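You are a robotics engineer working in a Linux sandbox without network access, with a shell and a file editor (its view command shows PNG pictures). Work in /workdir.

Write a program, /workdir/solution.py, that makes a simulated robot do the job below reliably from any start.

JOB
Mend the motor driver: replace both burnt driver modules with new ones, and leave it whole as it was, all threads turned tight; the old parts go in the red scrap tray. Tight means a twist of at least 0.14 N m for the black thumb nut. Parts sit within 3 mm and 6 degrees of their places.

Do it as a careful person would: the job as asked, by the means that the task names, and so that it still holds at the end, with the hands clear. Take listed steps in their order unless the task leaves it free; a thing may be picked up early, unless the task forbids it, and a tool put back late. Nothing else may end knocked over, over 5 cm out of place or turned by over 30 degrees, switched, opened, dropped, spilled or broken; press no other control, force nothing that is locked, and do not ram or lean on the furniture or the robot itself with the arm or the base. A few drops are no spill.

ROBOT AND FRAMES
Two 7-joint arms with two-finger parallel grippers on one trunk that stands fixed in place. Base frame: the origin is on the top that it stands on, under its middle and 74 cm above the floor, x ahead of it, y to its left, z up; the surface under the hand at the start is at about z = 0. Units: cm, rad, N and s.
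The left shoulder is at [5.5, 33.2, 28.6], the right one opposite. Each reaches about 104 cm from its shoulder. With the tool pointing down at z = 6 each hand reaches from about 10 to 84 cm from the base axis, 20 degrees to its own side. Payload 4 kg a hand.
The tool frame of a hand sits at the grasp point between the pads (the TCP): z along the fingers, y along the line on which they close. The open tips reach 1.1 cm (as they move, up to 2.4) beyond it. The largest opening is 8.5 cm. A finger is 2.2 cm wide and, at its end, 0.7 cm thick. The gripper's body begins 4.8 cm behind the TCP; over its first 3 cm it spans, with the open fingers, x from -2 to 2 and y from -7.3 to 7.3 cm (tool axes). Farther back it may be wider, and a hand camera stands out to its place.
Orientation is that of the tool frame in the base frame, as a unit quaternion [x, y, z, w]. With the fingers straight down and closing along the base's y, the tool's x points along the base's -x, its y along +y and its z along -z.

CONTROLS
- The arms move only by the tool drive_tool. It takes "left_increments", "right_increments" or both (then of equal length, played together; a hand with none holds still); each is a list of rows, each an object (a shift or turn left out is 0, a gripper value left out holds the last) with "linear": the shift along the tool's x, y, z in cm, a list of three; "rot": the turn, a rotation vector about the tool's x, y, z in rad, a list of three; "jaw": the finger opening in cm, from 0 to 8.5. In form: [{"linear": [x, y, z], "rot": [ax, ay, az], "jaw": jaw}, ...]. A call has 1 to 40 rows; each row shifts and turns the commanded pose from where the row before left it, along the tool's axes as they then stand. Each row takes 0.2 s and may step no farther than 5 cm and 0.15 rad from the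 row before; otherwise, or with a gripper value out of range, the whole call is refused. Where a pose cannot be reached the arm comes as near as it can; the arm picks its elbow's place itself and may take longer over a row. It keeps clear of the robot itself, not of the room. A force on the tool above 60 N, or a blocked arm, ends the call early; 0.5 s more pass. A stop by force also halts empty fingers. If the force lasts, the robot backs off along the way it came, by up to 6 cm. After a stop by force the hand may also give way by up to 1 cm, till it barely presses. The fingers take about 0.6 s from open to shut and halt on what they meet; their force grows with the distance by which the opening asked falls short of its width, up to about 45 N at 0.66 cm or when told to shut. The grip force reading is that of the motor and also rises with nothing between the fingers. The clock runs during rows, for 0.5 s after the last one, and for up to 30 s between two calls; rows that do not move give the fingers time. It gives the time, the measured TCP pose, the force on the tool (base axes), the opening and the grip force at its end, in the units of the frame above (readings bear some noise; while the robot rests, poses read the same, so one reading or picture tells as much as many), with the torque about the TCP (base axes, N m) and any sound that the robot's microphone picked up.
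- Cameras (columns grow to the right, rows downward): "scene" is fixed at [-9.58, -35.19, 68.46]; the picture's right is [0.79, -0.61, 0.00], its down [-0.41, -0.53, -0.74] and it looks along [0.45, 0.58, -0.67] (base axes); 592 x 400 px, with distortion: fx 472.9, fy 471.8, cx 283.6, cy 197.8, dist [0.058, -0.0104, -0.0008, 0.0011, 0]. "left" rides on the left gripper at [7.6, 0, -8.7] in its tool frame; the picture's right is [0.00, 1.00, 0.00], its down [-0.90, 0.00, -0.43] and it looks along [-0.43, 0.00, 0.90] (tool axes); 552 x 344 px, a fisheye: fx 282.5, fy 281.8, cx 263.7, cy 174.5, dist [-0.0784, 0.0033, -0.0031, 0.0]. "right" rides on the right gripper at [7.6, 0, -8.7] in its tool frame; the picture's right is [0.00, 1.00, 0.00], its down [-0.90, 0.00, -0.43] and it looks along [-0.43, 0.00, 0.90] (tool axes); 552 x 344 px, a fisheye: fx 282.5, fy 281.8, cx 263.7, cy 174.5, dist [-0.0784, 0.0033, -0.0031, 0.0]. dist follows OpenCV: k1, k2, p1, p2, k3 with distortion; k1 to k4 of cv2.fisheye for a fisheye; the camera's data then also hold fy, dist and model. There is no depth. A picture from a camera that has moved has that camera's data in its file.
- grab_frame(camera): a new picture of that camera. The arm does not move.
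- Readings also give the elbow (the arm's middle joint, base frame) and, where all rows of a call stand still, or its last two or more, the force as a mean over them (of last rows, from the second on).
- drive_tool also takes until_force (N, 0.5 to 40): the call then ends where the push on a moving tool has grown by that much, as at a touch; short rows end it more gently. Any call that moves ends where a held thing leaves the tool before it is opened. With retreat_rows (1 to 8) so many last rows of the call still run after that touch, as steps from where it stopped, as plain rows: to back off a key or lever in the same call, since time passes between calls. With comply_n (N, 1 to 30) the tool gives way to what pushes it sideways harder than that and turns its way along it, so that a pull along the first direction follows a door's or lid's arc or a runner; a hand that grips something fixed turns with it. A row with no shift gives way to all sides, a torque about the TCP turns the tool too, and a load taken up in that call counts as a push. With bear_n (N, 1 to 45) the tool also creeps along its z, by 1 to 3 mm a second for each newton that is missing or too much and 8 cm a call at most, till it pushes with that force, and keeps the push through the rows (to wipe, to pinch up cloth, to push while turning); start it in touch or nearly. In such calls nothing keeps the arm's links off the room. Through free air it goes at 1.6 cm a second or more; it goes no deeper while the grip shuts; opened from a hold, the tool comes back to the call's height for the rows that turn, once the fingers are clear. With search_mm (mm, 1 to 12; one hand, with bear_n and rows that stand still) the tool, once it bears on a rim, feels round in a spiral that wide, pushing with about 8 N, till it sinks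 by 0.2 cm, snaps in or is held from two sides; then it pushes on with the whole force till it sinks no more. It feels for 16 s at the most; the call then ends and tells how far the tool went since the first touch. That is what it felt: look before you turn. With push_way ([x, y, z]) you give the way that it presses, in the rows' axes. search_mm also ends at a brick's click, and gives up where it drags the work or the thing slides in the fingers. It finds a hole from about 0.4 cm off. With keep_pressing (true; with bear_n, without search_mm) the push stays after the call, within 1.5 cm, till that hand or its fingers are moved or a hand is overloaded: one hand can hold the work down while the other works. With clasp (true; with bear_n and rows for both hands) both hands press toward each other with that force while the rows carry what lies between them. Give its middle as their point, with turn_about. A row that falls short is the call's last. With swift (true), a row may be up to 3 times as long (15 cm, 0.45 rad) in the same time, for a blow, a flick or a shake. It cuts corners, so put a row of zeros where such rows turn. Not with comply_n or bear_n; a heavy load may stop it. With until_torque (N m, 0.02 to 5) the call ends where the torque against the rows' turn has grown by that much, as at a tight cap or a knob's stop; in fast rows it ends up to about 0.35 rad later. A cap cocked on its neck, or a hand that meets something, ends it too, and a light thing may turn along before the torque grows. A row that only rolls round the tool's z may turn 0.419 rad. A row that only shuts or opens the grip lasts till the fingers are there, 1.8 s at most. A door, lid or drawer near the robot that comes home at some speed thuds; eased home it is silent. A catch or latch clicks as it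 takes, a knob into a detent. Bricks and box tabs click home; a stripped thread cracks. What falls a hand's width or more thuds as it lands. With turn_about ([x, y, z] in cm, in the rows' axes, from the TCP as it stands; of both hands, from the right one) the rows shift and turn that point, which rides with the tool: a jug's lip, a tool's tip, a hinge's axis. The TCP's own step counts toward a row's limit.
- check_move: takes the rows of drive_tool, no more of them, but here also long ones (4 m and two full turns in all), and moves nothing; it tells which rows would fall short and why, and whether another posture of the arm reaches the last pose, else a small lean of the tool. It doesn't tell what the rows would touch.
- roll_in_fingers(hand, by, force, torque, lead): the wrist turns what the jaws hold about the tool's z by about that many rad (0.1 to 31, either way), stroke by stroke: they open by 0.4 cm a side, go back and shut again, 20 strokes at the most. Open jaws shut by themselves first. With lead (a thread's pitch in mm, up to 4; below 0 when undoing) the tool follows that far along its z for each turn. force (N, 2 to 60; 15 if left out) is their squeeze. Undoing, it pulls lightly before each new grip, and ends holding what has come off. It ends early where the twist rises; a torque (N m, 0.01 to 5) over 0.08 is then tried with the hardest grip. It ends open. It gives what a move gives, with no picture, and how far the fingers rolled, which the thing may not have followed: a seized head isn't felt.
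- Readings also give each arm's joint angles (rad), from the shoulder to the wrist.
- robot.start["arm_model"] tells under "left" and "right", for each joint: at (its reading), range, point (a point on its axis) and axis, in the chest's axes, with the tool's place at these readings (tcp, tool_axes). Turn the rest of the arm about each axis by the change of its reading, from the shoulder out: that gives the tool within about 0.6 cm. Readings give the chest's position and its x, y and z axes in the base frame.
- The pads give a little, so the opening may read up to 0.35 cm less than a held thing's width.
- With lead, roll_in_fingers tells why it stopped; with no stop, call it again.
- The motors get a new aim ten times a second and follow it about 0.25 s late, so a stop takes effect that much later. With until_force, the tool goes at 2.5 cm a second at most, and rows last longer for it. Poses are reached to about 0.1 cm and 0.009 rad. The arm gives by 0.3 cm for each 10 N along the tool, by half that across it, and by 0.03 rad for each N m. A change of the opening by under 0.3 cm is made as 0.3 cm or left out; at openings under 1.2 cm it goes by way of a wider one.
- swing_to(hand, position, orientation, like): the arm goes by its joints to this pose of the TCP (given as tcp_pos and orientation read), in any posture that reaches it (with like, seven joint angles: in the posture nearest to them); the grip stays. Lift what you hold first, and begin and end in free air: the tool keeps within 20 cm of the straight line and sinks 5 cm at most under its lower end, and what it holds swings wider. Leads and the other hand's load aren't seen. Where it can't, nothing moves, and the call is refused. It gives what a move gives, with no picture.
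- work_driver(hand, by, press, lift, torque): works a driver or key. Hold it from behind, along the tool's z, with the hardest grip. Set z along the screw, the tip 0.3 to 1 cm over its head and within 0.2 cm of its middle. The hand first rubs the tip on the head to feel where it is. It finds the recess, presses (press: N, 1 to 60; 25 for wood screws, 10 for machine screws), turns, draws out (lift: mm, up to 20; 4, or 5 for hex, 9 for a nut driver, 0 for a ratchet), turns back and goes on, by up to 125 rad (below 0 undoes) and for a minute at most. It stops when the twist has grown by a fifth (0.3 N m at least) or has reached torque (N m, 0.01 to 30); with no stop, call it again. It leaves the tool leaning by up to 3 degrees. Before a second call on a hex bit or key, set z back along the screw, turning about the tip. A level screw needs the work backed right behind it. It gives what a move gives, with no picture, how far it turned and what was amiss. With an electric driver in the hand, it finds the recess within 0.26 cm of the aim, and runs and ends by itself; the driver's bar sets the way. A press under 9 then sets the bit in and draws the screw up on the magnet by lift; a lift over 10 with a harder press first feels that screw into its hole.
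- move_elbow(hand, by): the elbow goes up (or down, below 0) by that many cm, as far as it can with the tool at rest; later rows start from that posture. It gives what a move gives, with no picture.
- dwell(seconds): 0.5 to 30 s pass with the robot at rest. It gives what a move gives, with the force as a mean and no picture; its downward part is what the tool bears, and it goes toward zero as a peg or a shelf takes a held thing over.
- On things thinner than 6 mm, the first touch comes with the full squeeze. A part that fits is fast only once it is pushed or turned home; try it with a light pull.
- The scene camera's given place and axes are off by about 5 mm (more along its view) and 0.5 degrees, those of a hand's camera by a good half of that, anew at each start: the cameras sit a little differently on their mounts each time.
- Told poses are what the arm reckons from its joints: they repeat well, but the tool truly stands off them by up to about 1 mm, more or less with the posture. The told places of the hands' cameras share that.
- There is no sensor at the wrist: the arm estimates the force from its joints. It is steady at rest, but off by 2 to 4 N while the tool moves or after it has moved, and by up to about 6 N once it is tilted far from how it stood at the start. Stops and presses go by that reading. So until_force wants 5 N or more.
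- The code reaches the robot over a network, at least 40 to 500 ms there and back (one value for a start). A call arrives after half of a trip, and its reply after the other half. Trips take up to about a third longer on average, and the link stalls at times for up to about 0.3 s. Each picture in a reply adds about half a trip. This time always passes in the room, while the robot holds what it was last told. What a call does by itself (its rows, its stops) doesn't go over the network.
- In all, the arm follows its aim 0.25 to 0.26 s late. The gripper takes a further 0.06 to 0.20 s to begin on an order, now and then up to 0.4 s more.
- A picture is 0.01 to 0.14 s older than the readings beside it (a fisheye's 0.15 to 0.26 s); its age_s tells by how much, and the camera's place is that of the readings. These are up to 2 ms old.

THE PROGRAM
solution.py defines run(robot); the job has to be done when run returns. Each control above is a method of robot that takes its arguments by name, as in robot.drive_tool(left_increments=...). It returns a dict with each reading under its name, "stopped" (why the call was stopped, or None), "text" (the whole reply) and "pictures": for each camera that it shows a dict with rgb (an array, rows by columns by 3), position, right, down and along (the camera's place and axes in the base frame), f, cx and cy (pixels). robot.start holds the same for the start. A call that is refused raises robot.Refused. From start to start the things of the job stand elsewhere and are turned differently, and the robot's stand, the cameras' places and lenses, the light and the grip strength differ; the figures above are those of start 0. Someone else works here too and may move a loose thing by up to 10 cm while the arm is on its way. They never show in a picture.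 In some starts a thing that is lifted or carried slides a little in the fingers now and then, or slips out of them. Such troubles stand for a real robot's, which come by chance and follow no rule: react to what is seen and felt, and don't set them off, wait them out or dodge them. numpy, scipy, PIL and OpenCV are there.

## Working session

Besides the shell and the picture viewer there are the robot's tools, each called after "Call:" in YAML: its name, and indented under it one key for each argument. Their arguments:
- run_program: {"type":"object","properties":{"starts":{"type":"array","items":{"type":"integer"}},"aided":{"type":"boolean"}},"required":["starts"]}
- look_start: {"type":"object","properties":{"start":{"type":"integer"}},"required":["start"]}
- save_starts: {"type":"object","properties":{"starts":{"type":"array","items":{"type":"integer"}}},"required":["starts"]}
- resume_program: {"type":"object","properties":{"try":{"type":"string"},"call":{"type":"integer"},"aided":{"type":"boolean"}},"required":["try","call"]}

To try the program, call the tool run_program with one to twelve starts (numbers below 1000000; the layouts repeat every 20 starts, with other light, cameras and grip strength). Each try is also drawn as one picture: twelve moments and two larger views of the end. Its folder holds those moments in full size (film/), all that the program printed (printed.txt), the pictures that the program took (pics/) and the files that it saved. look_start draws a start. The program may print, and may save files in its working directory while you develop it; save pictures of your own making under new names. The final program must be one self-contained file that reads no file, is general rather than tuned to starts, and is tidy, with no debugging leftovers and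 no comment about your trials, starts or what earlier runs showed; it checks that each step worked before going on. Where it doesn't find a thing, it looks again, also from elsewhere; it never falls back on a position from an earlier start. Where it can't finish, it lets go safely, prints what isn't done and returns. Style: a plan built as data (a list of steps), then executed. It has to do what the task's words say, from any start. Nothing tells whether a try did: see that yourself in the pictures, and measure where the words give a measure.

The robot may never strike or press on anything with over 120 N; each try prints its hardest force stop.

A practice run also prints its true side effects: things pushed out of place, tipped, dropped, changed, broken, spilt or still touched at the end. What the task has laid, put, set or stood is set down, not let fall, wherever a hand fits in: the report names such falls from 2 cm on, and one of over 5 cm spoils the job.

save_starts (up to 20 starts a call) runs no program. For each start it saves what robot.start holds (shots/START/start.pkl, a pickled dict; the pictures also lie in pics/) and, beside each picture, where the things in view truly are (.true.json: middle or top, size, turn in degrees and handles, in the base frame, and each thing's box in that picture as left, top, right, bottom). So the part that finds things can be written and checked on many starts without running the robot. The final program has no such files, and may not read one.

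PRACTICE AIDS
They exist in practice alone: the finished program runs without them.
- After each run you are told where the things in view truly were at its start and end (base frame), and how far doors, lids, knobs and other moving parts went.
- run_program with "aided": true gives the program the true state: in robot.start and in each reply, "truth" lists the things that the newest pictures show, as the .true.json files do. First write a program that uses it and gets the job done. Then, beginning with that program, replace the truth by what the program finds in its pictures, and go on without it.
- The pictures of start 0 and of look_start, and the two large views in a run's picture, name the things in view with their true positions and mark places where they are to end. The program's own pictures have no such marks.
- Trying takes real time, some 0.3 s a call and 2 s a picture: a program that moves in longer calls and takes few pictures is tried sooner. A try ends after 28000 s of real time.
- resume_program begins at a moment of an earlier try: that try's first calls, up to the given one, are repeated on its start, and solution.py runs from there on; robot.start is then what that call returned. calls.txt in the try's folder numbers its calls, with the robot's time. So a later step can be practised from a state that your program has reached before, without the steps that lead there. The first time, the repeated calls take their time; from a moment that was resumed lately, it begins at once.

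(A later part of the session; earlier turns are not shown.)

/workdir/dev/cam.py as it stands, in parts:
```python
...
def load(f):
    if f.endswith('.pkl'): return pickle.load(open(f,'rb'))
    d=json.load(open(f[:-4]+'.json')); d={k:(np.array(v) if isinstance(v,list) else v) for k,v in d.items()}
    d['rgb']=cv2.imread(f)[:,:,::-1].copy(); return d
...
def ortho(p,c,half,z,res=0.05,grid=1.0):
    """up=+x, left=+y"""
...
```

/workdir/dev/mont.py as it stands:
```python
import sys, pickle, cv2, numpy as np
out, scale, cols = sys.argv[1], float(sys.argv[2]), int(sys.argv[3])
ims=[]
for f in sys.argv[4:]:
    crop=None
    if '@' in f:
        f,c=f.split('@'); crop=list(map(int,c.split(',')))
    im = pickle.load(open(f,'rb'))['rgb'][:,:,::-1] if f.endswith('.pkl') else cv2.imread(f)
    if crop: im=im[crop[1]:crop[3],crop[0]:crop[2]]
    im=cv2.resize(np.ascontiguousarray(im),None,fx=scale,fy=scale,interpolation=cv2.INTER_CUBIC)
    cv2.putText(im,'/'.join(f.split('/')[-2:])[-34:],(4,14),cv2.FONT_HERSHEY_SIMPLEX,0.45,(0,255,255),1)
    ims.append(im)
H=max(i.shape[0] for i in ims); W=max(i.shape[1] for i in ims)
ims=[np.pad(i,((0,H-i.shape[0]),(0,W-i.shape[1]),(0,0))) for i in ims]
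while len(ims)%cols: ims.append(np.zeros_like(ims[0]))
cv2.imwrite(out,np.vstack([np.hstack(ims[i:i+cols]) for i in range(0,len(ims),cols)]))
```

Call:
run_program:
  starts: [0,9,17,18,3,12]
  aided: true

```text
start 0: the program crashed; ended at 385 s after 110 calls; force stops 0; side effects: none; picture: runs/014_start0/film.png
truly, at the start (base frame, cm): heat sink middle [33.5, 17.0, 4.5], turned -90.0 degrees; fan block middle [33.5, 17.0, 6.0], turned -90.0 degrees; yellow fan guard middle [33.5, 17.0, 7.1], turned -90.0 degrees; red driver module middle [28.7, -0.7, 1.8], turned 178.0 degrees; red driver module middle [25.3, -12.8, 0.8], turned 86.0 degrees; black thumb nut middle [33.5, 24.8, 8.2], turned -90.0 degrees; black thumb nut middle [33.5, 9.2, 8.2], turned -90.0 degrees; red scrap tray top [37.0, -1.5, 1.4], turned -90.0 degrees; red scrap tray middle [37.0, -1.5, 2.1], turned -90.0 degrees; driver leaflet middle [59.4, 12.9, 13.3], turned -90.0 degrees; repair fixture board middle [33.5, 19.0, 1.0], turned -90.0 degrees; driver chassis middle [33.5, 17.0, 4.6], turned -90.0 degrees; yellow cloth middle [32.7, -25.8, 2.3], its own corners [[42.0, -24.8, 0.1], [38.1, -31.1, 0.1], [27.2, -29.9, 0.1], [29.7, -16.2, 1.0]], 22% lying open
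truly, at the end (base frame, cm): heat sink middle [43.0, 18.9, 1.9], turned -90.0 degrees; fan block middle [43.0, 18.9, 3.4], turned -90.0 degrees; yellow fan guard middle [43.0, 19.0, 4.5], turned -90.0 degrees; red driver module middle [33.5, 21.5, 2.8], turned -90.0 degrees; red driver module middle [28.7, -0.7, 1.8], turned 178.0 degrees; red driver module middle [33.5, 15.5, 2.8], turned -90.0 degrees; red driver module middle [25.3, -12.8, 0.8], turned 86.0 degrees; black thumb nut middle [36.5, 31.5, 1.9], turned -177.0 degrees; black thumb nut middle [40.4, 31.4, 1.9], turned 136.0 degrees; burnt driver module middle [33.5, 18.5, 2.8], turned -90.0 degrees; burnt driver module middle [33.5, 12.5, 2.8], turned -90.0 degrees; red scrap tray top [37.0, -1.5, 1.4], turned -90.0 degrees; driver chassis middle [33.5, 17.0, 4.6], turned -90.0 degrees; repair fixture board middle [33.5, 19.0, 1.0], turned -90.0 degrees; servo box middle [23.5, -51.0, 1.7], turned -87.0 degrees; red scrap tray middle [37.0, -1.5, 2.1], turned -90.0 degrees
truly, parts that move: brown carton left top flap turns from 90 (shut) to 0 (open) degrees: 0 at the start, 0 to 0 on the way, 0 at the end; brown carton front top flap turns from 90 (shut) to 0 (open) degrees: 0 at the start, 0 to 0 on the way, 0 at the end; brown carton left wall turns from 90 (shut) to 0 (open) degrees: 2 at the start, 2 to 2 on the way, 2 at the end
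guard [33.5, 17.0, 12.5] -90.0 0
l travel n=1 dev 0.3 err [ 0.01  0.01 -0.04] dq 0.01 -> [43.01 19.01 11.36] F [ 0.1 -0.1 -2. ] T [-0.11 -0.03 -0.06] w 4.4 g 36.6 q7 1.70 sw -20 el [21. 17. 64.] t 369.6  
l go err [ 0.01  0.   -0.02] -> [43.01 19.    3.98] F [ 0.3 -1.1 -2. ] T [ 0.05  0.11 -0.1 ] w 4.4 g 37.2 q7 1.81 sw -19 el [26. 15. 61.] t 370.9  
l shift [ 0.   0.  -1.3] -> [42.99 18.99  3.35] F [-0.7 -0.6 -3.2] T [-0.04 -0.12 -0.11] w 4.4 g 36.7 q7 1.83 sw -19 el [26. 15. 61.] t 372.4 stopped in row 1 (left hand): the force on the tool changed by as much as was asked; the commanded pose now lies on the row's line 
l jaw 5.6 -> [43.02 18.99  3.38] F [ 0.3 -0.9  0.9] T [-0.03 -0.09 -0.15] w 5.64 g 0.1 q7 1.83 sw -19 el [26. 15. 61.] t 373.7  
l go err [0.02 0.03 0.06] -> [43.02 19.03 12.06] F [-0.7 -0.9 -2.1] T [ 0.07 -0.16 -0.19] w 5.64 g 0.1 q7 1.66 sw -19 el [21. 18. 65.] t 375.9  
   TRUE heat sink [43.0, 18.9, 1.9] -90.0 0
   TRUE fan block [43.0, 18.9, 3.4] -90.0 0
   TRUE yellow fan guard [43.0, 19.0, 4.5] -90.0 0
l jaw 8.5 -> [43.02 19.03 12.01] F [-0.7 -0.9 -2. ] T [ 0.09 -0.12 -0.15] w 8.53 g 0.1 q7 1.67 sw -19 el [21. 18. 65.] t 377.9  
l travel n=1 dev 0.2 err [0.04 0.03 0.01] dq 0.03 -> [34.97 17.03 13.27] F [ 1.1 -0.8  0.2] T [ 0.09  0.19 -0.07] w 8.53 g 0.1 q7 -0.01 sw -19 el [13. 18. 67.] t 383.8  
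   TRUE red driver module [33.5, 21.5, 2.8] -90.0 0
   TRUE red driver module [28.7, -0.7, 1.8] 178.0 0
   TRUE red driver module [33.5, 15.5, 2.8] -90.0 0
   TRUE red driver module [25.3, -12.8, 0.8] 86.0 180
   TRUE burnt driver module [33.5, 18.5, 2.8] -90.0 0
   TRUE burnt driver module [33.5, 12.5, 2.8] -90.0 0
   TRUE driver chassis [33.5, 17.0, 4.6] -90.0 0
Traceback (most recent call last):
  File "solution.py", line 202, in run
    l.look(C + [0, 0, 3], down(180, 25), 18); l.snap('open_top')
    ~~~~~~^^^^^^^^^^^^^^^^^^^^^^^^^^^^^^^^^^
  File "solution.py", line 143, in look
    return s.travel(np.array(target) - R @ (CAM + ALONG * dist), R, **kw)
           ~~~~~~~~^^^^^^^^^^^^^^^^^^^^^^^^^^^^^^^^^^^^^^^^^^^^^^^^^^^^^^
  File "solution.py", line 125, in travel
    if goal is None: raise RuntimeError(f'no posture {p}')
                     ^^^^^^^^^^^^^^^^^^^^^^^^^^^^^^^^^^^^^
RuntimeError: no posture [30.43 17.    9.91]

start 9: the program ran to its end; ended at 372 s after 127 calls; force stops 0; side effects: none; picture: runs/014_start9/film.png
truly, at the start (base frame, cm): heat sink middle [28.5, 2.0, 4.5], turned -90.0 degrees; fan block middle [28.5, 2.0, 6.0], turned -90.0 degrees; yellow fan guard middle [28.5, 2.0, 7.1], turned -90.0 degrees; red driver module middle [13.3, -15.0, 0.8], turned -76.0 degrees; red driver module middle [14.6, -22.2, 0.8], turned -39.0 degrees; black thumb nut middle [28.5, 9.8, 8.2], turned -90.0 degrees; black thumb nut middle [28.5, -5.8, 8.2], turned -90.0 degrees; red scrap tray top [32.0, -16.5, 1.4], turned -90.0 degrees; driver leaflet middle [54.7, -1.8, 13.3], turned -89.0 degrees; driver chassis middle [28.5, 2.0, 4.6], turned -90.0 degrees; repair fixture board middle [28.5, 4.0, 1.0], turned -90.0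 degrees; red scrap tray middle [32.0, -16.5, 2.1], turned -90.0 degrees; yellow cloth middle [27.7, -40.8, 2.3], its own corners [[37.1, -39.8, 0.1], [33.1, -46.1, 0.1], [22.2, -44.9, 0.1], [24.7, -31.2, 1.0]], 22% lying open
truly, at the end (base frame, cm): heat sink middle [38.0, 3.9, 1.9], turned -90.0 degrees; fan block middle [38.0, 3.9, 3.4], turned -90.0 degrees; yellow fan guard middle [38.0, 3.9, 4.5], turned -90.0 degrees; red driver module middle [28.5, 6.5, 2.8], turned -90.0 degrees; red driver module middle [13.3, -15.0, 0.8], turned -76.0 degrees; red driver module middle [28.5, 0.5, 2.8], turned -90.0 degrees; red driver module middle [14.6, -22.2, 0.8], turned -39.0 degrees; black thumb nut middle [31.5, 16.5, 1.9], turned 136.0 degrees; black thumb nut middle [35.5, 16.5, 1.9], turned 136.0 degrees; burnt driver module middle [28.5, 3.5, 2.8], turned -90.0 degrees; burnt driver module middle [28.5, -2.5, 2.8], turned -90.0 degrees; red scrap tray top [32.0, -16.5, 1.4], turned -90.0 degrees; driver chassis middle [28.5, 2.0, 4.6], turned -90.0 degrees; repair fixture board middle [28.5, 4.0, 1.0], turned -90.0 degrees; red scrap tray middle [32.0, -16.5, 2.1], turned -90.0 degrees; yellow cloth middle [27.7, -40.8, 2.3], its own corners [[37.1, -39.8, 0.1], [33.1, -46.1, 0.1], [22.2, -44.9, 0.1], [24.7, -31.2, 1.0]], 22% lying open
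 sw -18 el [12.  9. 63.] t 342.5  
l shift [0.  0.  5.4] -> [28.45  2.03 11.43] F [ 0.2  0.4 -3.7] T [-0.02 -0.04 -0.03] w 4.4 g 37.7 q7 1.08 sw -18 el [10. 13. 65.] t 344.4  
   TRUE heat sink [28.4, 2.0, 9.9] -90.0 0
   TRUE fan block [28.4, 2.0, 11.4] -90.0 0
   TRUE yellow fan guard [28.4, 1.9, 12.5] -90.0 0
l travel n=1 dev 0.4 err [ 0.    0.01 -0.04] dq 0.03 -> [38.    4.01 11.36] F [-2.1  0.7 -1.4] T [-0.15 -0.51 -0.02] w 4.4 g 38.1 q7 1.29 sw -21 el [16. 11. 63.] t 345.8  
l go err [ 0.01  0.04 -0.09] -> [38.01  4.04  3.91] F [-2.   1.6 -1.1] T [-0.29 -0.2  -0.15] w 4.4 g 38.0 q7 1.40 sw -21 el [19.  8. 60.] t 346.8  
l shift [ 0.   0.  -1.3] -> [38.03  4.    3.37] F [-1.   1.  -0.3] T [-0.21 -0.18 -0.05] w 4.4 g 37.9 q7 1.40 sw -20 el [19.  8. 59.] t 348.0 stopped in row 1 (left hand): the force on the tool changed by as much as was asked; the commanded pose now lies on the row's line 
l jaw 5.6 -> [38.03  3.99  3.38] F [-0.1  1.3  2.8] T [-0.3  -0.09 -0.07] w 5.64 g 0.1 q7 1.40 sw -20 el [19.  8. 59.] t 349.0  
l go err [-0.03  0.01  0.05] -> [37.97  4.01 12.05] F [-0.3  0.   0.8] T [-0.05 -0.25  0.02] w 5.64 g 0.1 q7 1.28 sw -21 el [15. 11. 64.] t 350.5  
   TRUE heat sink [38.0, 3.9, 1.9] -90.0 0
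   TRUE fan block [38.0, 3.9, 3.4] -90.0 0
   TRUE yellow fan guard [38.0, 3.9, 4.5] -90.0 0
l jaw 8.5 -> [37.98  4.01 12.03] F [-0.4  0.1  0.9] T [-0.06 -0.27  0.03] w 8.53 g 0.1 q7 1.28 sw -21 el [15. 11. 63.] t 352.0  
l travel n=1 dev 0.3 err [ 0.    0.   -0.01] dq 0.02 -> [29.93  2.   13.25] F [-0.9  0.7  2.8] T [-0.09 -0.17 -0.05] w 8.53 g 0.0 q7 -0.47 sw -19 el [10. 13. 66.] t 357.8  
   TRUE red driver module [28.5, 6.5, 2.8] -90.0 0
   TRUE red driver module [13.3, -15.0, 0.8] -76.0 0
   TRUE red driver module [28.5, 0.5, 2.8] -90.0 0
   TRUE red driver module [14.6, -22.2, 0.8] -39.0 0
   TRUE burnt driver module [28.5, 3.5, 2.8] -90.0 0
   TRUE burnt driver module [28.5, -2.5, 2.8] -90.0 0
   TRUE driver chassis [28.5, 2.0, 4.6] -90.0 0
l travel n=2 dev 0.6 err [-0.    0.02  0.04] dq 0.04 -> [25.43  2.02  9.95] F [-1.2  2.5  1.1] T [-0.29 -0.19 -0.02] w 8.53 g 0.2 q7 -1.44 sw -21 el [-1. 12. 65.] t 362.3  
l travel n=2 dev 0.6 err [ 0.02  0.03 -0.01] dq 0.05 -> [28.52  0.6  13.25] F [-0.8  0.7  2.4] T [-0.05 -0.22 -0.04] w 8.53 g 0.2 q7 1.03 sw -18 el [ 9. 13. 66.] t 371.1  
l travel n=1 dev 0.0 err [0.03 0.   0.  ] dq 0.07 -> [28.53  2.   12.  ] F [-1.8  0.7  2.6] T [-0.07 -0.42  0.02] w 8.53 g 0.0 q7 1.07 sw -18 el [10. 13. 66.] t 372.1

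start 17: the program crashed; ended at 377 s after 109 calls; force stops 0; side effects: none; picture: runs/014_start17/film.png
truly, at the start (base frame, cm): heat sink middle [33.5, 17.0, 4.5], turned -90.0 degrees; fan block middle [33.5, 17.0, 6.0], turned -90.0 degrees; yellow fan guard middle [33.5, 17.0, 7.1], turned -90.0 degrees; red driver module middle [20.2, 7.5, 0.8], turned 90.0 degrees; red driver module middle [20.4, -2.9, 0.8], turned -101.0 degrees; black thumb nut middle [33.5, 24.8, 8.2], turned -90.0 degrees; black thumb nut middle [33.5, 9.2, 8.2], turned -90.0 degrees; red scrap tray top [37.0, -1.5, 1.4], turned -90.0 degrees; red scrap tray middle [37.0, -1.5, 2.1], turned -90.0 degrees; driver chassis middle [33.5, 17.0, 4.6], turned -90.0 degrees; repair fixture board middle [33.5, 19.0, 1.0], turned -90.0 degrees; yellow cloth middle [32.7, -25.8, 2.3], its own corners [[42.0, -24.8, 0.1], [38.1, -31.1, 0.1], [27.2, -29.9, 0.1], [29.7, -16.2, 1.0]], 22% lying open; driver leaflet middle [61.9, 20.5, 13.3], turned -93.0 degrees
truly, at the end (base frame, cm): heat sink middle [43.0, 19.0, 1.9], turned -90.0 degrees; fan block middle [43.0, 19.0, 3.4], turned -90.0 degrees; yellow fan guard middle [43.0, 19.0, 4.5], turned -90.0 degrees; red driver module middle [33.4, 21.5, 2.8], turned -90.0 degrees; red driver module middle [20.2, 7.5, 0.8], turned 90.0 degrees; red driver module middle [33.4, 15.5, 2.8], turned -90.0 degrees; red driver module middle [20.4, -2.9, 0.8], turned -101.0 degrees; black thumb nut middle [36.5, 31.5, 1.9], turned 135.0 degrees; black thumb nut middle [40.3, 31.5, 1.9], turned 135.0 degrees; burnt driver module middle [33.4, 18.5, 2.8], turned -90.0 degrees; burnt driver module middle [33.4, 12.5, 2.8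], turned -90.0 degrees; red scrap tray top [37.0, -1.5, 1.4], turned -90.0 degrees; driver chassis middle [33.4, 17.0, 4.6], turned -90.0 degrees; repair fixture board middle [33.5, 19.0, 1.0], turned -90.0 degrees; servo box middle [23.5, -51.0, 1.7], turned -87.0 degrees; red scrap tray middle [37.0, -1.5, 2.1], turned -90.0 degrees
truly, parts that move: brown carton left top flap turns from 90 (shut) to 0 (open) degrees: 0 at the start, 0 to 0 on the way, 0 at the end; brown carton front top flap turns from 90 (shut) to 0 (open) degrees: 0 at the start, 0 to 0 on the way, 0 at the end; brown carton left wall turns from 90 (shut) to 0 (open) degrees: 2 at the start, 2 to 2 on the way, 2 at the end
E yellow fan guard [33.4, 17.0, 12.5] -90.0 0
l travel n=1 dev 0.3 err [-0.02 -0.02 -0.01] dq 0.01 -> [42.98 18.98 11.39] F [ 0.3  0.1 -1. ] T [-0.05  0.    0.07] w 4.4 g 46.6 q7 1.70 sw -20 el [21. 17. 65.] t 362.6  
l go err [ 0.01 -0.01 -0.05] -> [43.01 18.99  3.95] F [ 1.4 -2.8 -1.2] T [0.34 0.1  0.08] w 4.4 g 46.2 q7 1.81 sw -19 el [26. 15. 61.] t 363.8  
l shift [ 0.   0.  -1.3] -> [42.99 18.98  3.37] F [ 0.4  1.3 -0.1] T [-0.17 -0.05  0.06] w 4.4 g 46.5 q7 1.84 sw -19 el [26. 15. 61.] t 365.2 stopped in row 1 (left hand): the force on the tool changed by as much as was asked; the commanded pose now lies on the row's line 
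l jaw 5.6 -> [43.02 18.97  3.41] F [ 1.9 -1.4  3.3] T [0.08 0.16 0.02] w 5.64 g 0.1 q7 1.84 sw -19 el [26. 15. 61.] t 366.5  
l go err [-0.03  0.01  0.01] -> [42.97 19.01 12.01] F [ 3.  -0.6  1.2] T [0.06 0.35 0.07] w 5.64 g 0.0 q7 1.69 sw -20 el [20. 17. 65.] t 368.6  
   TRUE heat sink [43.0, 19.0, 1.9] -90.0 0
   TRUE fan block [43.0, 19.0, 3.4] -90.0 0
   TRUE yellow fan guard [43.0, 19.0, 4.5] -90.0 0
l jaw 8.5 -> [42.97 19.01 11.97] F [ 3.  -0.7  1.1] T [0.07 0.34 0.08] w 8.52 g 0.0 q7 1.69 sw -20 el [20. 17. 65.] t 370.5  
l travel n=1 dev 0.3 err [0.01 0.03 0.01] dq 0.04 -> [34.94 17.03 13.27] F [0.2 0.  0.6] T [-0.01 -0.08  0.13] w 8.52 g 0.1 q7 -0.02 sw -18 el [13. 18. 67.] t 376.4  
   TRUE red driver module [33.4, 21.5, 2.8] -90.0 0
   TRUE red driver module [20.2, 7.5, 0.8] 90.0 42
   TRUE red driver module [33.4, 15.5, 2.8] -90.0 0
   TRUE red driver module [20.4, -2.9, 0.8] -101.0 42
   TRUE burnt driver module [33.4, 18.5, 2.8] -90.0 0
   TRUE burnt driver module [33.4, 12.5, 2.8] -90.0 0
   TRUE driver chassis [33.4, 17.0, 4.6] -90.0 0
Traceback (most recent call last):
  File "solution.py", line 202, in run
    l.look(C + [0, 0, 3], down(180, 25), 18); l.snap('open_top')
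    ~~~~~~^^^^^^^^^^^^^^^^^^^^^^^^^^^^^^^^^^
  File "solution.py", line 143, in look
    return s.travel(np.array(target) - R @ (CAM + ALONG * dist), R, **kw)
           ~~~~~~~~^^^^^^^^^^^^^^^^^^^^^^^^^^^^^^^^^^^^^^^^^^^^^^^^^^^^^^
  File "solution.py", line 125, in travel
    if goal is None: raise RuntimeError(f'no posture {p}')
                     ^^^^^^^^^^^^^^^^^^^^^^^^^^^^^^^^^^^^^
RuntimeError: no posture [30.43 17.    9.91]

start 18: the program crashed; ended at 370 s after 114 calls; force stops 0; side effects: none; picture: runs/014_start18/film.png
truly, at the start (base frame, cm): heat sink middle [33.5, 12.0, 4.5], turned -90.0 degrees; fan block middle [33.5, 12.0, 6.0], turned -90.0 degrees; yellow fan guard middle [33.5, 12.0, 7.1], turned -90.0 degrees; red driver module middle [21.9, -6.0, 1.8], turned 175.0 degrees; red driver module middle [20.0, -16.7, 0.8], turned 46.0 degrees; black thumb nut middle [33.5, 19.8, 8.2], turned -90.0 degrees; black thumb nut middle [33.5, 4.2, 8.2], turned -90.0 degrees; red scrap tray top [39.1, -2.8, 1.4], turned -180.0 degrees; driver leaflet middle [60.2, 17.4, 13.3], turned -89.0 degrees; driver chassis middle [33.5, 12.0, 4.6], turned -90.0 degrees; red scrap tray middle [39.1, -2.8, 2.1], turned -180.0 degrees; repair fixture board middle [33.5, 14.0, 1.0], turned -90.0 degrees; yellow cloth middle [32.7, -30.8, 2.3], its own corners [[42.0, -29.8, 0.1], [38.1, -36.1, 0.1], [27.2, -34.9, 0.1], [29.7, -21.2, 1.0]], 22% lying open
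truly, at the end (base frame, cm): heat sink middle [43.0, 13.8, 1.9], turned -90.0 degrees; fan block middle [43.0, 13.8, 3.4], turned -90.0 degrees; yellow fan guard middle [43.0, 13.8, 4.5], turned -90.0 degrees; red driver module middle [33.4, 16.5, 2.8], turned -90.0 degrees; red driver module middle [21.9, -6.0, 1.8], turned 175.0 degrees; red driver module middle [33.4, 10.5, 2.8], turned -90.0 degrees; red driver module middle [20.0, -16.7, 0.8], turned 46.0 degrees; black thumb nut middle [36.4, 26.6, 1.9], turned 136.0 degrees; black thumb nut middle [40.5, 26.5, 1.9], turned 136.0 degrees; burnt driver module middle [33.4, 13.5, 2.8], turned -90.0 degrees; burnt driver module middle [33.5, 7.5, 2.8], turned -90.0 degrees; red scrap tray top [39.1, -2.8, 1.4], turned -180.0 degrees; driver chassis middle [33.4, 12.0, 4.6], turned -90.0 degrees; repair fixture board middle [33.5, 14.0, 1.0], turned -90.0 degrees; red scrap tray middle [39.1, -2.8, 2.1], turned -180.0 degrees; servo box middle [23.5, -56.0, 1.7], turned -87.0 degrees
truly, parts that move: brown carton left top flap turns from 90 (shut) to 0 (open) degrees: 0 at the start, 0 to 0 on the way, 0 at the end
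[33.5, 11.9, 12.5] -90.0 1
l travel n=1 dev 0.4 err [ 0.02  0.03 -0.02] dq 0.01 -> [43.02 14.03 11.38] F [-0.6 -0.2 -3.6] T [-0.07 -0.09  0.06] w 4.39 g 45.0 q7 1.56 sw -20 el [20. 15. 64.] t 356.6  
l go err [-0.06  0.02 -0.03] -> [42.94 14.02  3.97] F [-0.4  0.6 -4.1] T [-0.12 -0.16  0.12] w 4.39 g 45.3 q7 1.68 sw -20 el [24. 12. 60.] t 357.8  
l shift [ 0.   0.  -1.3] -> [43.   13.92  3.41] F [-0.1 -1.  -2.5] T [-0.1  -0.05  0.01] w 4.39 g 44.8 q7 1.68 sw -20 el [25. 12. 60.] t 359.2 stopped in row 1 (left hand): the force on the tool changed by as much as was asked; the commanded pose now lies on the row's line 
l jaw 5.6 -> [42.99 13.92  3.41] F [-1.  -0.7 -1.3] T [-0.26 -0.06 -0.01] w 5.64 g 0.1 q7 1.68 sw -20 el [25. 12. 60.] t 360.6  
l go err [-0.04  0.07  0.  ] -> [42.96 14.07 12.  ] F [-1.5 -0.5 -0.7] T [ 0.17 -0.3  -0.19] w 5.64 g 0.0 q7 1.55 sw -20 el [20. 15. 64.] t 362.3  
   TRUE heat sink [43.0, 13.8, 1.9] -90.0 0
   TRUE fan block [43.0, 13.8, 3.4] -90.0 0
   TRUE yellow fan guard [43.0, 13.8, 4.5] -90.0 0
l jaw 8.5 -> [42.97 14.07 11.95] F [-1.2 -0.2 -0.6] T [ 0.15 -0.27 -0.15] w 8.53 g 0.1 q7 1.55 sw -20 el [20. 15. 64.] t 364.0  
l travel n=1 dev 0.3 err [-0.01  0.01 -0.  ] dq 0.03 -> [34.92 12.01 13.26] F [-0.4 -0.7 -0.6] T [ 0.   -0.16 -0.09] w 8.53 g 0.1 q7 -0.16 sw -19 el [13. 16. 66.] t 369.9  
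   TRUE red driver module [33.4, 16.5, 2.8] -90.0 0
   TRUE red driver module [21.9, -6.0, 1.8] 175.0 0
   TRUE red driver module [33.4, 10.5, 2.8] -90.0 0
   TRUE red driver module [20.0, -16.7, 0.8] 46.0 0
   TRUE burnt driver module [33.4, 13.5, 2.8] -90.0 0
   TRUE burnt driver module [33.5, 7.5, 2.8] -90.0 0
   TRUE driver chassis [33.4, 12.0, 4.6] -90.0 0
Traceback (most recent call last):
  File "solution.py", line 202, in run
    l.look(C + [0, 0, 3], down(180, 25), 18); l.snap('open_top')
    ~~~~~~^^^^^^^^^^^^^^^^^^^^^^^^^^^^^^^^^^
  File "solution.py", line 143, in look
    return s.travel(np.array(target) - R @ (CAM + ALONG * dist), R, **kw)
           ~~~~~~~~^^^^^^^^^^^^^^^^^^^^^^^^^^^^^^^^^^^^^^^^^^^^^^^^^^^^^^
  File "solution.py", line 125, in travel
    if goal is None: raise RuntimeError(f'no posture {p}')
                     ^^^^^^^^^^^^^^^^^^^^^^^^^^^^^^^^^^^^^
RuntimeError: no posture [30.43 12.    9.91]

start 3: the program crashed; ended at 377 s after 111 calls; force stops 0; side effects: none; picture: runs/014_start3/film.png
truly, at the start (base frame, cm): heat sink middle [28.5, 17.0, 4.5], turned -90.0 degrees; fan block middle [28.5, 17.0, 6.0], turned -90.0 degrees; yellow fan guard middle [28.5, 17.0, 7.1], turned -90.0 degrees; red driver module middle [19.2, 3.2, 1.8], turned -79.0 degrees; red driver module middle [19.0, -12.3, 0.8], turned -140.0 degrees; black thumb nut middle [28.5, 24.8, 8.2], turned -90.0 degrees; black thumb nut middle [28.5, 9.2, 8.2], turned -90.0 degrees; red scrap tray top [30.6, 1.8, 1.4], turned 180.0 degrees; red scrap tray middle [30.6, 1.8, 2.1], turned 180.0 degrees; driver leaflet middle [54.5, 18.5, 13.3], turned -86.0 degrees; yellow cloth middle [27.7, -25.8, 2.3], its own corners [[37.0,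 -24.8, 0.1], [33.1, -31.1, 0.1], [22.2, -29.9, 0.1], [24.7, -16.2, 1.0]], 22% lying open; driver chassis middle [28.5, 17.0, 4.6], turned -90.0 degrees; repair fixture board middle [28.5, 19.0, 1.0], turned -90.0 degrees
truly, at the end (base frame, cm): heat sink middle [38.1, 19.0, 1.9], turned -90.0 degrees; fan block middle [38.1, 19.0, 3.4], turned -90.0 degrees; yellow fan guard middle [38.1, 19.0, 4.5], turned -90.0 degrees; red driver module middle [28.6, 21.5, 2.8], turned -90.0 degrees; red driver module middle [19.2, 3.2, 1.8], turned -79.0 degrees; red driver module middle [28.6, 15.5, 2.8], turned -90.0 degrees; red driver module middle [19.0, -12.3, 0.8], turned -140.0 degrees; black thumb nut middle [31.5, 31.6, 1.9], turned 135.0 degrees; black thumb nut middle [35.5, 31.6, 1.9], turned 135.0 degrees; burnt driver module middle [28.6, 18.5, 2.8], turned -90.0 degrees; burnt driver module middle [28.6, 12.5, 2.8], turned -90.0 degrees; red scrap tray top [30.6, 1.8, 1.4], turned -180.0 degrees; driver chassis middle [28.6, 17.0, 4.6], turned -90.0 degrees; repair fixture board middle [28.5, 19.0, 1.0], turned -90.0 degrees; red scrap tray middle [30.6, 1.8, 2.1], turned -180.0 degrees; servo box middle [18.5, -51.0, 1.7], turned -87.0 degrees
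truly, parts that move: brown carton left top flap turns from 90 (shut) to 0 (open) degrees: 0 at the start, 0 to 0 on the way, 0 at the end; brown carton front top flap turns from 90 (shut) to 0 (open) degrees: 0 at the start, 0 to 0 on the way, 0 at the end
 [28.6, 17.1, 12.4] -90.0 0
l travel n=1 dev 0.4 err [-0.05 -0.01  0.03] dq 0.03 -> [37.95 18.99 11.43] F [-0.4  0.4 -2.9] T [-0.18 -0.04 -0.17] w 4.39 g 46.5 q7 1.71 sw -21 el [17. 17. 66.] t 363.3  
l go err [-0.08  0.03 -0.02] -> [37.92 19.03  3.98] F [ 1.2  0.3 -4.1] T [ 0.04  0.28 -0.14] w 4.39 g 46.9 q7 1.89 sw -19 el [23. 15. 62.] t 364.4  
l shift [ 0.   0.  -1.3] -> [38.03 18.91  3.4 ] F [-0.6  0.5 -1.5] T [ 0.02 -0.02 -0.16] w 4.39 g 47.2 q7 1.90 sw -18 el [24. 15. 62.] t 365.8 stopped in row 1 (left hand): the force on the tool changed by as much as was asked; the commanded pose now lies on the row's line 
l jaw 5.6 -> [37.98 18.99  3.4 ] F [-0.2  0.8  1.4] T [-0.13  0.07 -0.16] w 5.63 g 0.1 q7 1.90 sw -18 el [24. 15. 62.] t 367.0  
l go err [0.   0.08 0.05] -> [38.   19.08 12.05] F [ 1.5  0.6 -1.7] T [-0.1   0.24 -0.16] w 5.63 g 0.1 q7 1.68 sw -20 el [17. 18. 66.] t 368.7  
   TRUE heat sink [38.1, 19.0, 1.9] -90.0 0
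   TRUE fan block [38.1, 19.0, 3.4] -90.0 0
   TRUE yellow fan guard [38.1, 19.0, 4.5] -90.0 0
l jaw 8.5 -> [37.99 19.07 12.  ] F [ 1.3  0.7 -1.5] T [-0.12  0.22 -0.16] w 8.51 g 0.1 q7 1.68 sw -20 el [17. 17. 66.] t 370.3  
l travel n=1 dev 0.3 err [ 0.01 -0.01 -0.02] dq 0.05 -> [29.94 16.99 13.24] F [ 0.1  0.6 -1.2] T [-0.01  0.03 -0.16] w 8.51 g 0.0 q7 -0.07 sw -18 el [10. 19. 68.] t 376.3  
   TRUE red driver module [28.6, 21.5, 2.8] -90.0 0
   TRUE red driver module [19.2, 3.2, 1.8] -79.0 0
   TRUE red driver module [28.6, 15.5, 2.8] -90.0 0
   TRUE red driver module [19.0, -12.3, 0.8] -140.0 0
   TRUE burnt driver module [28.6, 18.5, 2.8] -90.0 0
   TRUE burnt driver module [28.6, 12.5, 2.8] -90.0 0
   TRUE driver chassis [28.6, 17.0, 4.6] -90.0 0
Traceback (most recent call last):
  File "solution.py", line 202, in run
    l.look(C + [0, 0, 3], down(180, 25), 18); l.snap('open_top')
    ~~~~~~^^^^^^^^^^^^^^^^^^^^^^^^^^^^^^^^^^
  File "solution.py", line 143, in look
    return s.travel(np.array(target) - R @ (CAM + ALONG * dist), R, **kw)
           ~~~~~~~~^^^^^^^^^^^^^^^^^^^^^^^^^^^^^^^^^^^^^^^^^^^^^^^^^^^^^^
  File "solution.py", line 125, in travel
    if goal is None: raise RuntimeError(f'no posture {p}')
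                     ^^^^^^^^^^^^^^^^^^^^^^^^^^^^^^^^^^^^^
RuntimeError: no posture [25.43 17.    9.91]

start 12: the program crashed; ended at 376 s after 111 calls; force stops 0; side effects: none; picture: runs/014_start12/film.png
truly, at the start (base frame, cm): heat sink middle [33.5, 12.0, 4.5], turned -90.0 degrees; fan block middle [33.5, 12.0, 6.0], turned -90.0 degrees; yellow fan guard middle [33.5, 12.0, 7.1], turned -90.0 degrees; red driver module middle [21.7, -1.6, 1.8], turned -90.0 degrees; red driver module middle [20.2, -10.8, 0.8], turned 87.0 degrees; black thumb nut middle [33.5, 19.8, 8.2], turned -90.0 degrees; black thumb nut middle [33.5, 4.2, 8.2], turned -90.0 degrees; red scrap tray top [37.0, -6.5, 1.4], turned -90.0 degrees; red scrap tray middle [37.0, -6.5, 2.1], turned -90.0 degrees; driver leaflet middle [57.6, 10.4, 13.3], turned -92.0 degrees; repair fixture board middle [33.5, 14.0, 1.0], turned -90.0 degrees; driver chassis middle [33.5, 12.0, 4.6], turned -90.0 degrees; yellow cloth middle [32.7, -30.8, 2.3], its own corners [[42.0, -29.8, 0.1], [38.1, -36.1, 0.1], [27.2, -34.9, 0.1], [29.7, -21.2, 1.0]], 22% lying open
truly, at the end (base frame, cm): heat sink middle [43.1, 13.9, 1.9], turned -90.0 degrees; fan block middle [43.1, 13.9, 3.4], turned -90.0 degrees; yellow fan guard middle [43.1, 13.9, 4.5], turned -90.0 degrees; red driver module middle [33.5, 16.5, 2.8], turned -90.0 degrees; red driver module middle [21.7, -1.6, 1.8], turned -89.0 degrees; red driver module middle [33.5, 10.5, 2.8], turned -90.0 degrees; red driver module middle [20.2, -10.8, 0.8], turned 87.0 degrees; black thumb nut middle [36.4, 26.5, 1.9], turned 136.0 degrees; black thumb nut middle [40.4, 26.5, 1.9], turned 136.0 degrees; burnt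 driver module middle [33.5, 13.5, 2.8], turned -90.0 degrees; burnt driver module middle [33.5, 7.5, 2.8], turned -90.0 degrees; red scrap tray top [37.0, -6.5, 1.4], turned -90.0 degrees; driver chassis middle [33.5, 12.0, 4.6], turned -90.0 degrees; repair fixture board middle [33.5, 14.0, 1.0], turned -90.0 degrees; red scrap tray middle [37.0, -6.5, 2.1], turned -90.0 degrees; servo box middle [23.5, -56.0, 1.7], turned -87.0 degrees
rd [33.5, 12.0, 12.6] -90.0 0
l travel n=1 dev 0.4 err [ 0.05  0.03 -0.04] dq 0.00 -> [43.05 14.03 11.36] F [-1.2  0.5 -2.4] T [-0.09 -0.09  0.01] w 4.39 g 41.7 q7 1.56 sw -20 el [20. 15. 64.] t 361.8  
l go err [ 0.02  0.   -0.04] -> [43.02 14.    3.96] F [ 0.1 -0.3 -2. ] T [-0.03  0.16 -0.08] w 4.39 g 41.7 q7 1.68 sw -19 el [25. 13. 60.] t 363.0  
l shift [ 0.   0.  -1.3] -> [43.06 13.99  3.32] F [-0.8  0.  -2.4] T [-0.08 -0.03  0.  ] w 4.39 g 41.3 q7 1.68 sw -19 el [25. 13. 60.] t 364.6 stopped in row 1 (left hand): the force on the tool changed by as much as was asked; the commanded pose now lies on the row's line 
l jaw 5.6 -> [43.01 14.    3.35] F [ 0.3 -0.1 -0.3] T [-0.01  0.11  0.03] w 5.64 g 0.1 q7 1.68 sw -19 el [25. 13. 60.] t 365.9  
l go err [-0.14  0.03  0.12] -> [42.86 14.03 12.12] F [-0.4 -0.1  0.2] T [-0.02  0.01 -0.05] w 5.64 g 0.0 q7 1.55 sw -20 el [20. 15. 64.] t 367.8  
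   TRUE heat sink [43.1, 13.9, 1.9] -90.0 0
   TRUE fan block [43.1, 13.9, 3.4] -90.0 0
   TRUE yellow fan guard [43.1, 13.9, 4.5] -90.0 0
l jaw 8.5 -> [42.9  14.04 12.01] F [-0.1 -0.2  0.2] T [-0.03  0.02 -0.04] w 8.52 g 0.0 q7 1.55 sw -20 el [20. 15. 64.] t 369.8  
l travel n=1 dev 0.2 err [0.03 0.03 0.01] dq 0.04 -> [34.96 12.03 13.27] F [-0.1  1.3  0.7] T [-0.29  0.07 -0.03] w 8.52 g 0.0 q7 -0.16 sw -19 el [13. 16. 66.] t 375.8  
   TRUE red driver module [33.5, 16.5, 2.8] -90.0 0
   TRUE red driver module [21.7, -1.6, 1.8] -89.0 0
   TRUE red driver module [33.5, 10.5, 2.8] -90.0 0
   TRUE red driver module [20.2, -10.8, 0.8] 87.0 0
   TRUE burnt driver module [33.5, 13.5, 2.8] -90.0 0
   TRUE burnt driver module [33.5, 7.5, 2.8] -90.0 0
   TRUE driver chassis [33.5, 12.0, 4.6] -90.0 0
Traceback (most recent call last):
  File "solution.py", line 202, in run
    l.look(C + [0, 0, 3], down(180, 25), 18); l.snap('open_top')
    ~~~~~~^^^^^^^^^^^^^^^^^^^^^^^^^^^^^^^^^^
  File "solution.py", line 143, in look
    return s.travel(np.array(target) - R @ (CAM + ALONG * dist), R, **kw)
           ~~~~~~~~^^^^^^^^^^^^^^^^^^^^^^^^^^^^^^^^^^^^^^^^^^^^^^^^^^^^^^
  File "solution.py", line 125, in travel
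    if goal is None: raise RuntimeError(f'no posture {p}')
                     ^^^^^^^^^^^^^^^^^^^^^^^^^^^^^^^^^^^^^
RuntimeError: no posture [30.43 12.    9.91]
```

```bash
cd /workdir && python3 dev/mont.py tmp/a.png 1.6 2 runs/014_start9/open_180.pkl runs/014_start9/open_top.pkl runs/014_start9/open_90.pkl runs/014_start0/open_180.pkl; tail -5 runs/014_start9/calls.txt; cat runs/014_start9/printed.txt | grep -E "roll|stroke" | cut -c1-330
```

```text
123 362.3 s grab_frame
124 366.9 s swing_to
125 371.1 s swing_to
126 371.1 s grab_frame
127 372.1 s swing_to
l stroke0 -> [28.53 -5.8  10.14] F [-1.7 -0.3  1.6] T [-0.02 -0.43 -0.11] w 2.76 g 0.0 q7 0.09 sw 22 el [27. 18. 62.] t 101.0  
l stroke12 -> [28.49 -5.8  10.61] F [-1.2  1.   2.6] T [ 0.   -0.24 -0.13] w 2.67 g 0.1 q7 -0.02 sw 29 el [30. 19. 61.] t 164.7  
l roll {'by': -15, 'force': 30, 'lead': -1.0} -> [28.42 -5.78 11.14] F [-0.1  0.  -0.2] T [-0.07  0.01 -0.16] w 1.92 g 47.1 q7 -3.01 sw -34 el [ 5.  5. 60.] t 191.8 it has come off its thread and is still held {'fingers rolled': -7.33, 'strokes': 3}
l stroke0 -> [28.6   9.79 10.15] F [-3.   0.1  1.4] T [-0.01 -0.5  -0.04] w 2.76 g 0.1 q7 0.33 sw 15 el [23. 27. 67.] t 218.7  
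l stroke12 -> [28.53  9.82 10.63] F [-1.2  1.3  1.3] T [-0.15 -0.35 -0.08] w 2.67 g 0.1 q7 0.21 sw 21 el [25. 29. 66.] t 285.2  
l roll {'by': -15, 'force': 30, 'lead': -1.0} -> [28.47  9.85 11.24] F [0.2 1.  2.4] T [-0.23 -0.12 -0.15] w 1.92 g 46.9 q7 -3.01 sw -54 el [ 2.  2. 56.] t 314.1 it has come off its thread and is still held {'fingers rolled': -8.029, 'strokes': 3}
```

View /workdir/tmp/a.png

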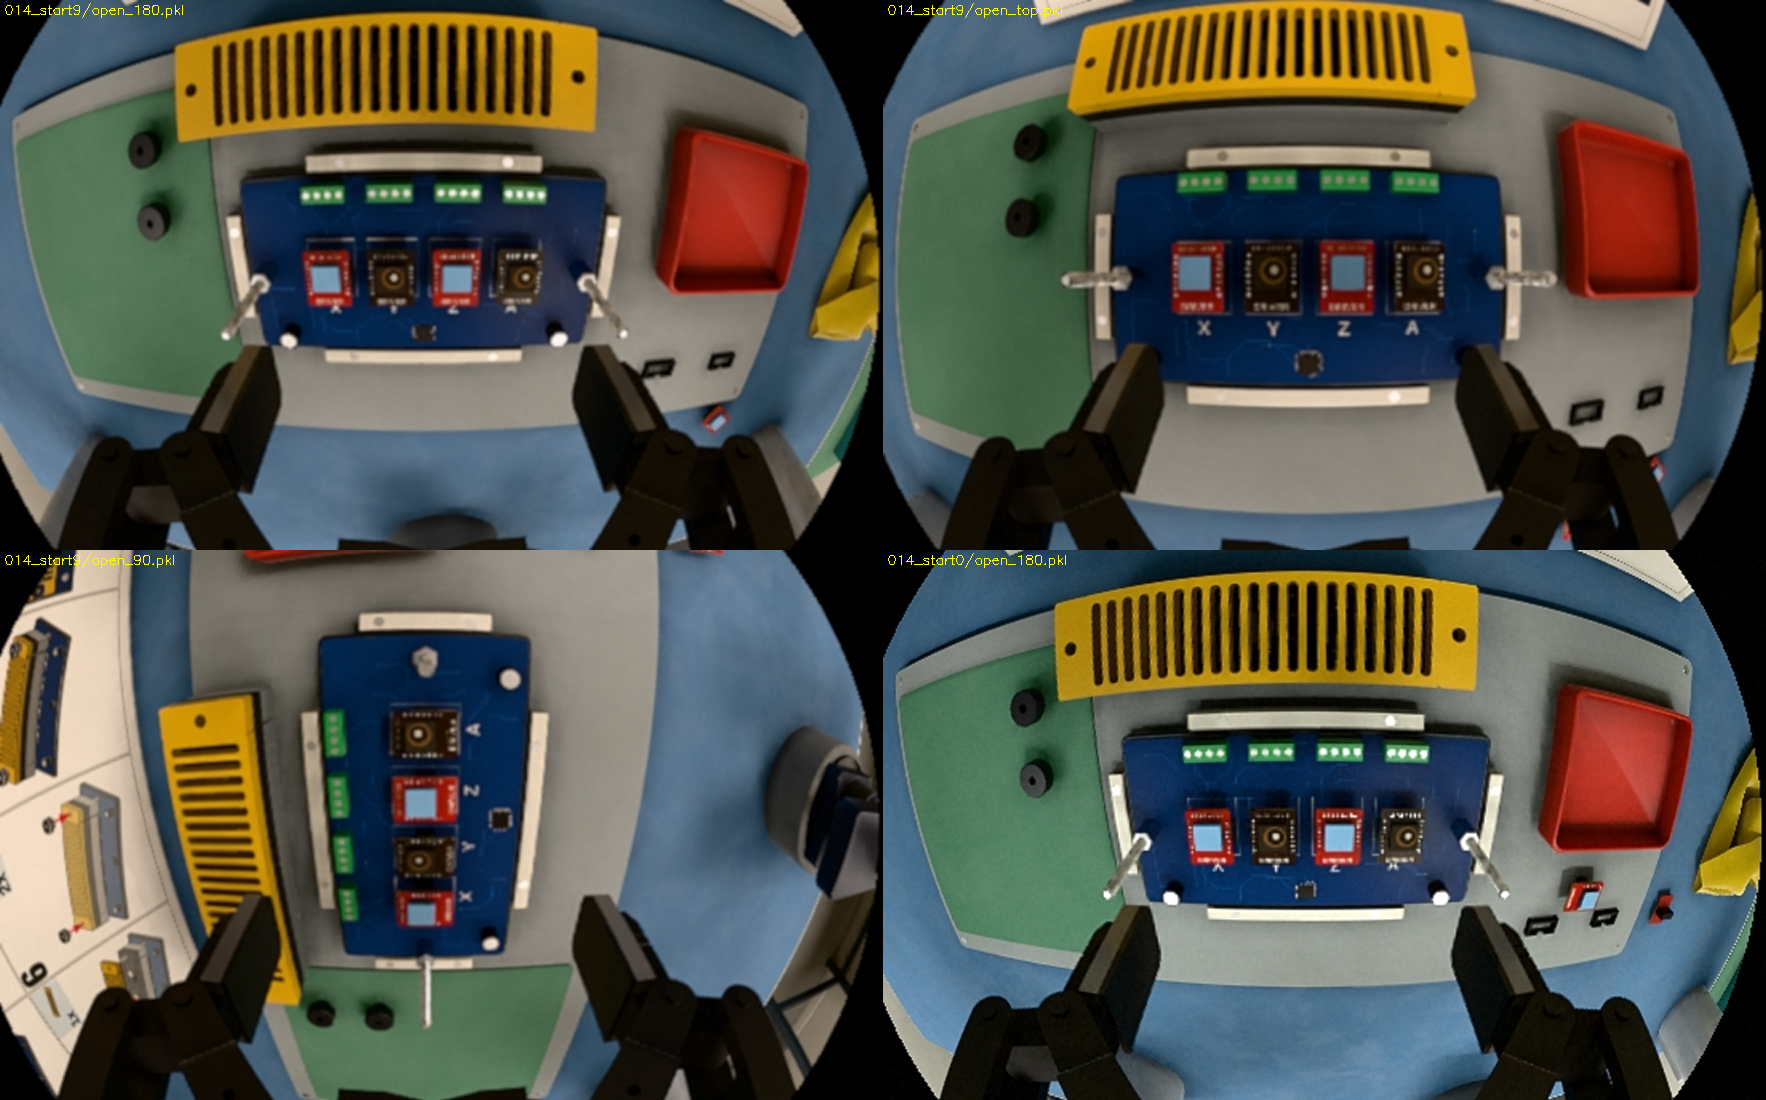

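```bash
cd /workdir && cat > tmp/t.py <<'EOF'
import sys; sys.path.insert(0,'dev')
from cam import *
ims=[]
for f,c,z in [('runs/014_start9/open_top.pkl',(28.5,2),3.16),('runs/014_start9/open_180.pkl',(28.5,2),3.16),('runs/014_start9/open_90.pkl',(28.5,2),3.16)]:
    p=load(f); ims.append(ortho(p,c,(3,9),z,0.0125*1.1,1.0))
cv2.imwrite('tmp/a.png',np.vstack(ims))
p=load('runs/014_start9/open_180.pkl')
for t in p['truth']:
    if 'module' in t['name'] or 'chassis' in t['name']: print(t)
EOF
python3 tmp/t.py
```

```text
{'name': 'red driver module', 'centre': [28.5, 6.5, 2.8], 'size': [2.1, 2.8, 1.7], 'yaw': -90.0, 'tilt': 0, 'foot_top_z': [2.0, 3.6]}
{'name': 'red driver module', 'centre': [13.3, -15.0, 0.8], 'size': [2.1, 2.8, 1.7], 'yaw': -76.0, 'tilt': 0, 'foot_top_z': [0.0, 1.7]}
{'name': 'red driver module', 'centre': [28.5, 0.5, 2.8], 'size': [2.1, 2.8, 1.7], 'yaw': -90.0, 'tilt': 0, 'foot_top_z': [2.0, 3.6]}
{'name': 'red driver module', 'centre': [14.6, -22.2, 0.8], 'size': [2.1, 2.8, 1.7], 'yaw': -39.0, 'tilt': 0, 'foot_top_z': [0.0, 1.7]}
{'name': 'burnt driver module', 'centre': [28.5, 3.5, 2.8], 'size': [2.1, 2.8, 1.7], 'yaw': -90.0, 'tilt': 0, 'foot_top_z': [2.0, 3.6]}
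{'name': 'burnt driver module', 'centre': [28.5, -2.5, 2.8], 'size': [2.1, 2.8, 1.7], 'yaw': -90.0, 'tilt': 0, 'foot_top_z': [2.0, 3.6]}
{'name': 'driver chassis', 'centre': [28.5, 2.0, 4.6], 'size': [18.0, 9.6, 7.3], 'yaw': -90.0, 'tilt': 0, 'foot_top_z': [1.0, 8.3]}
```

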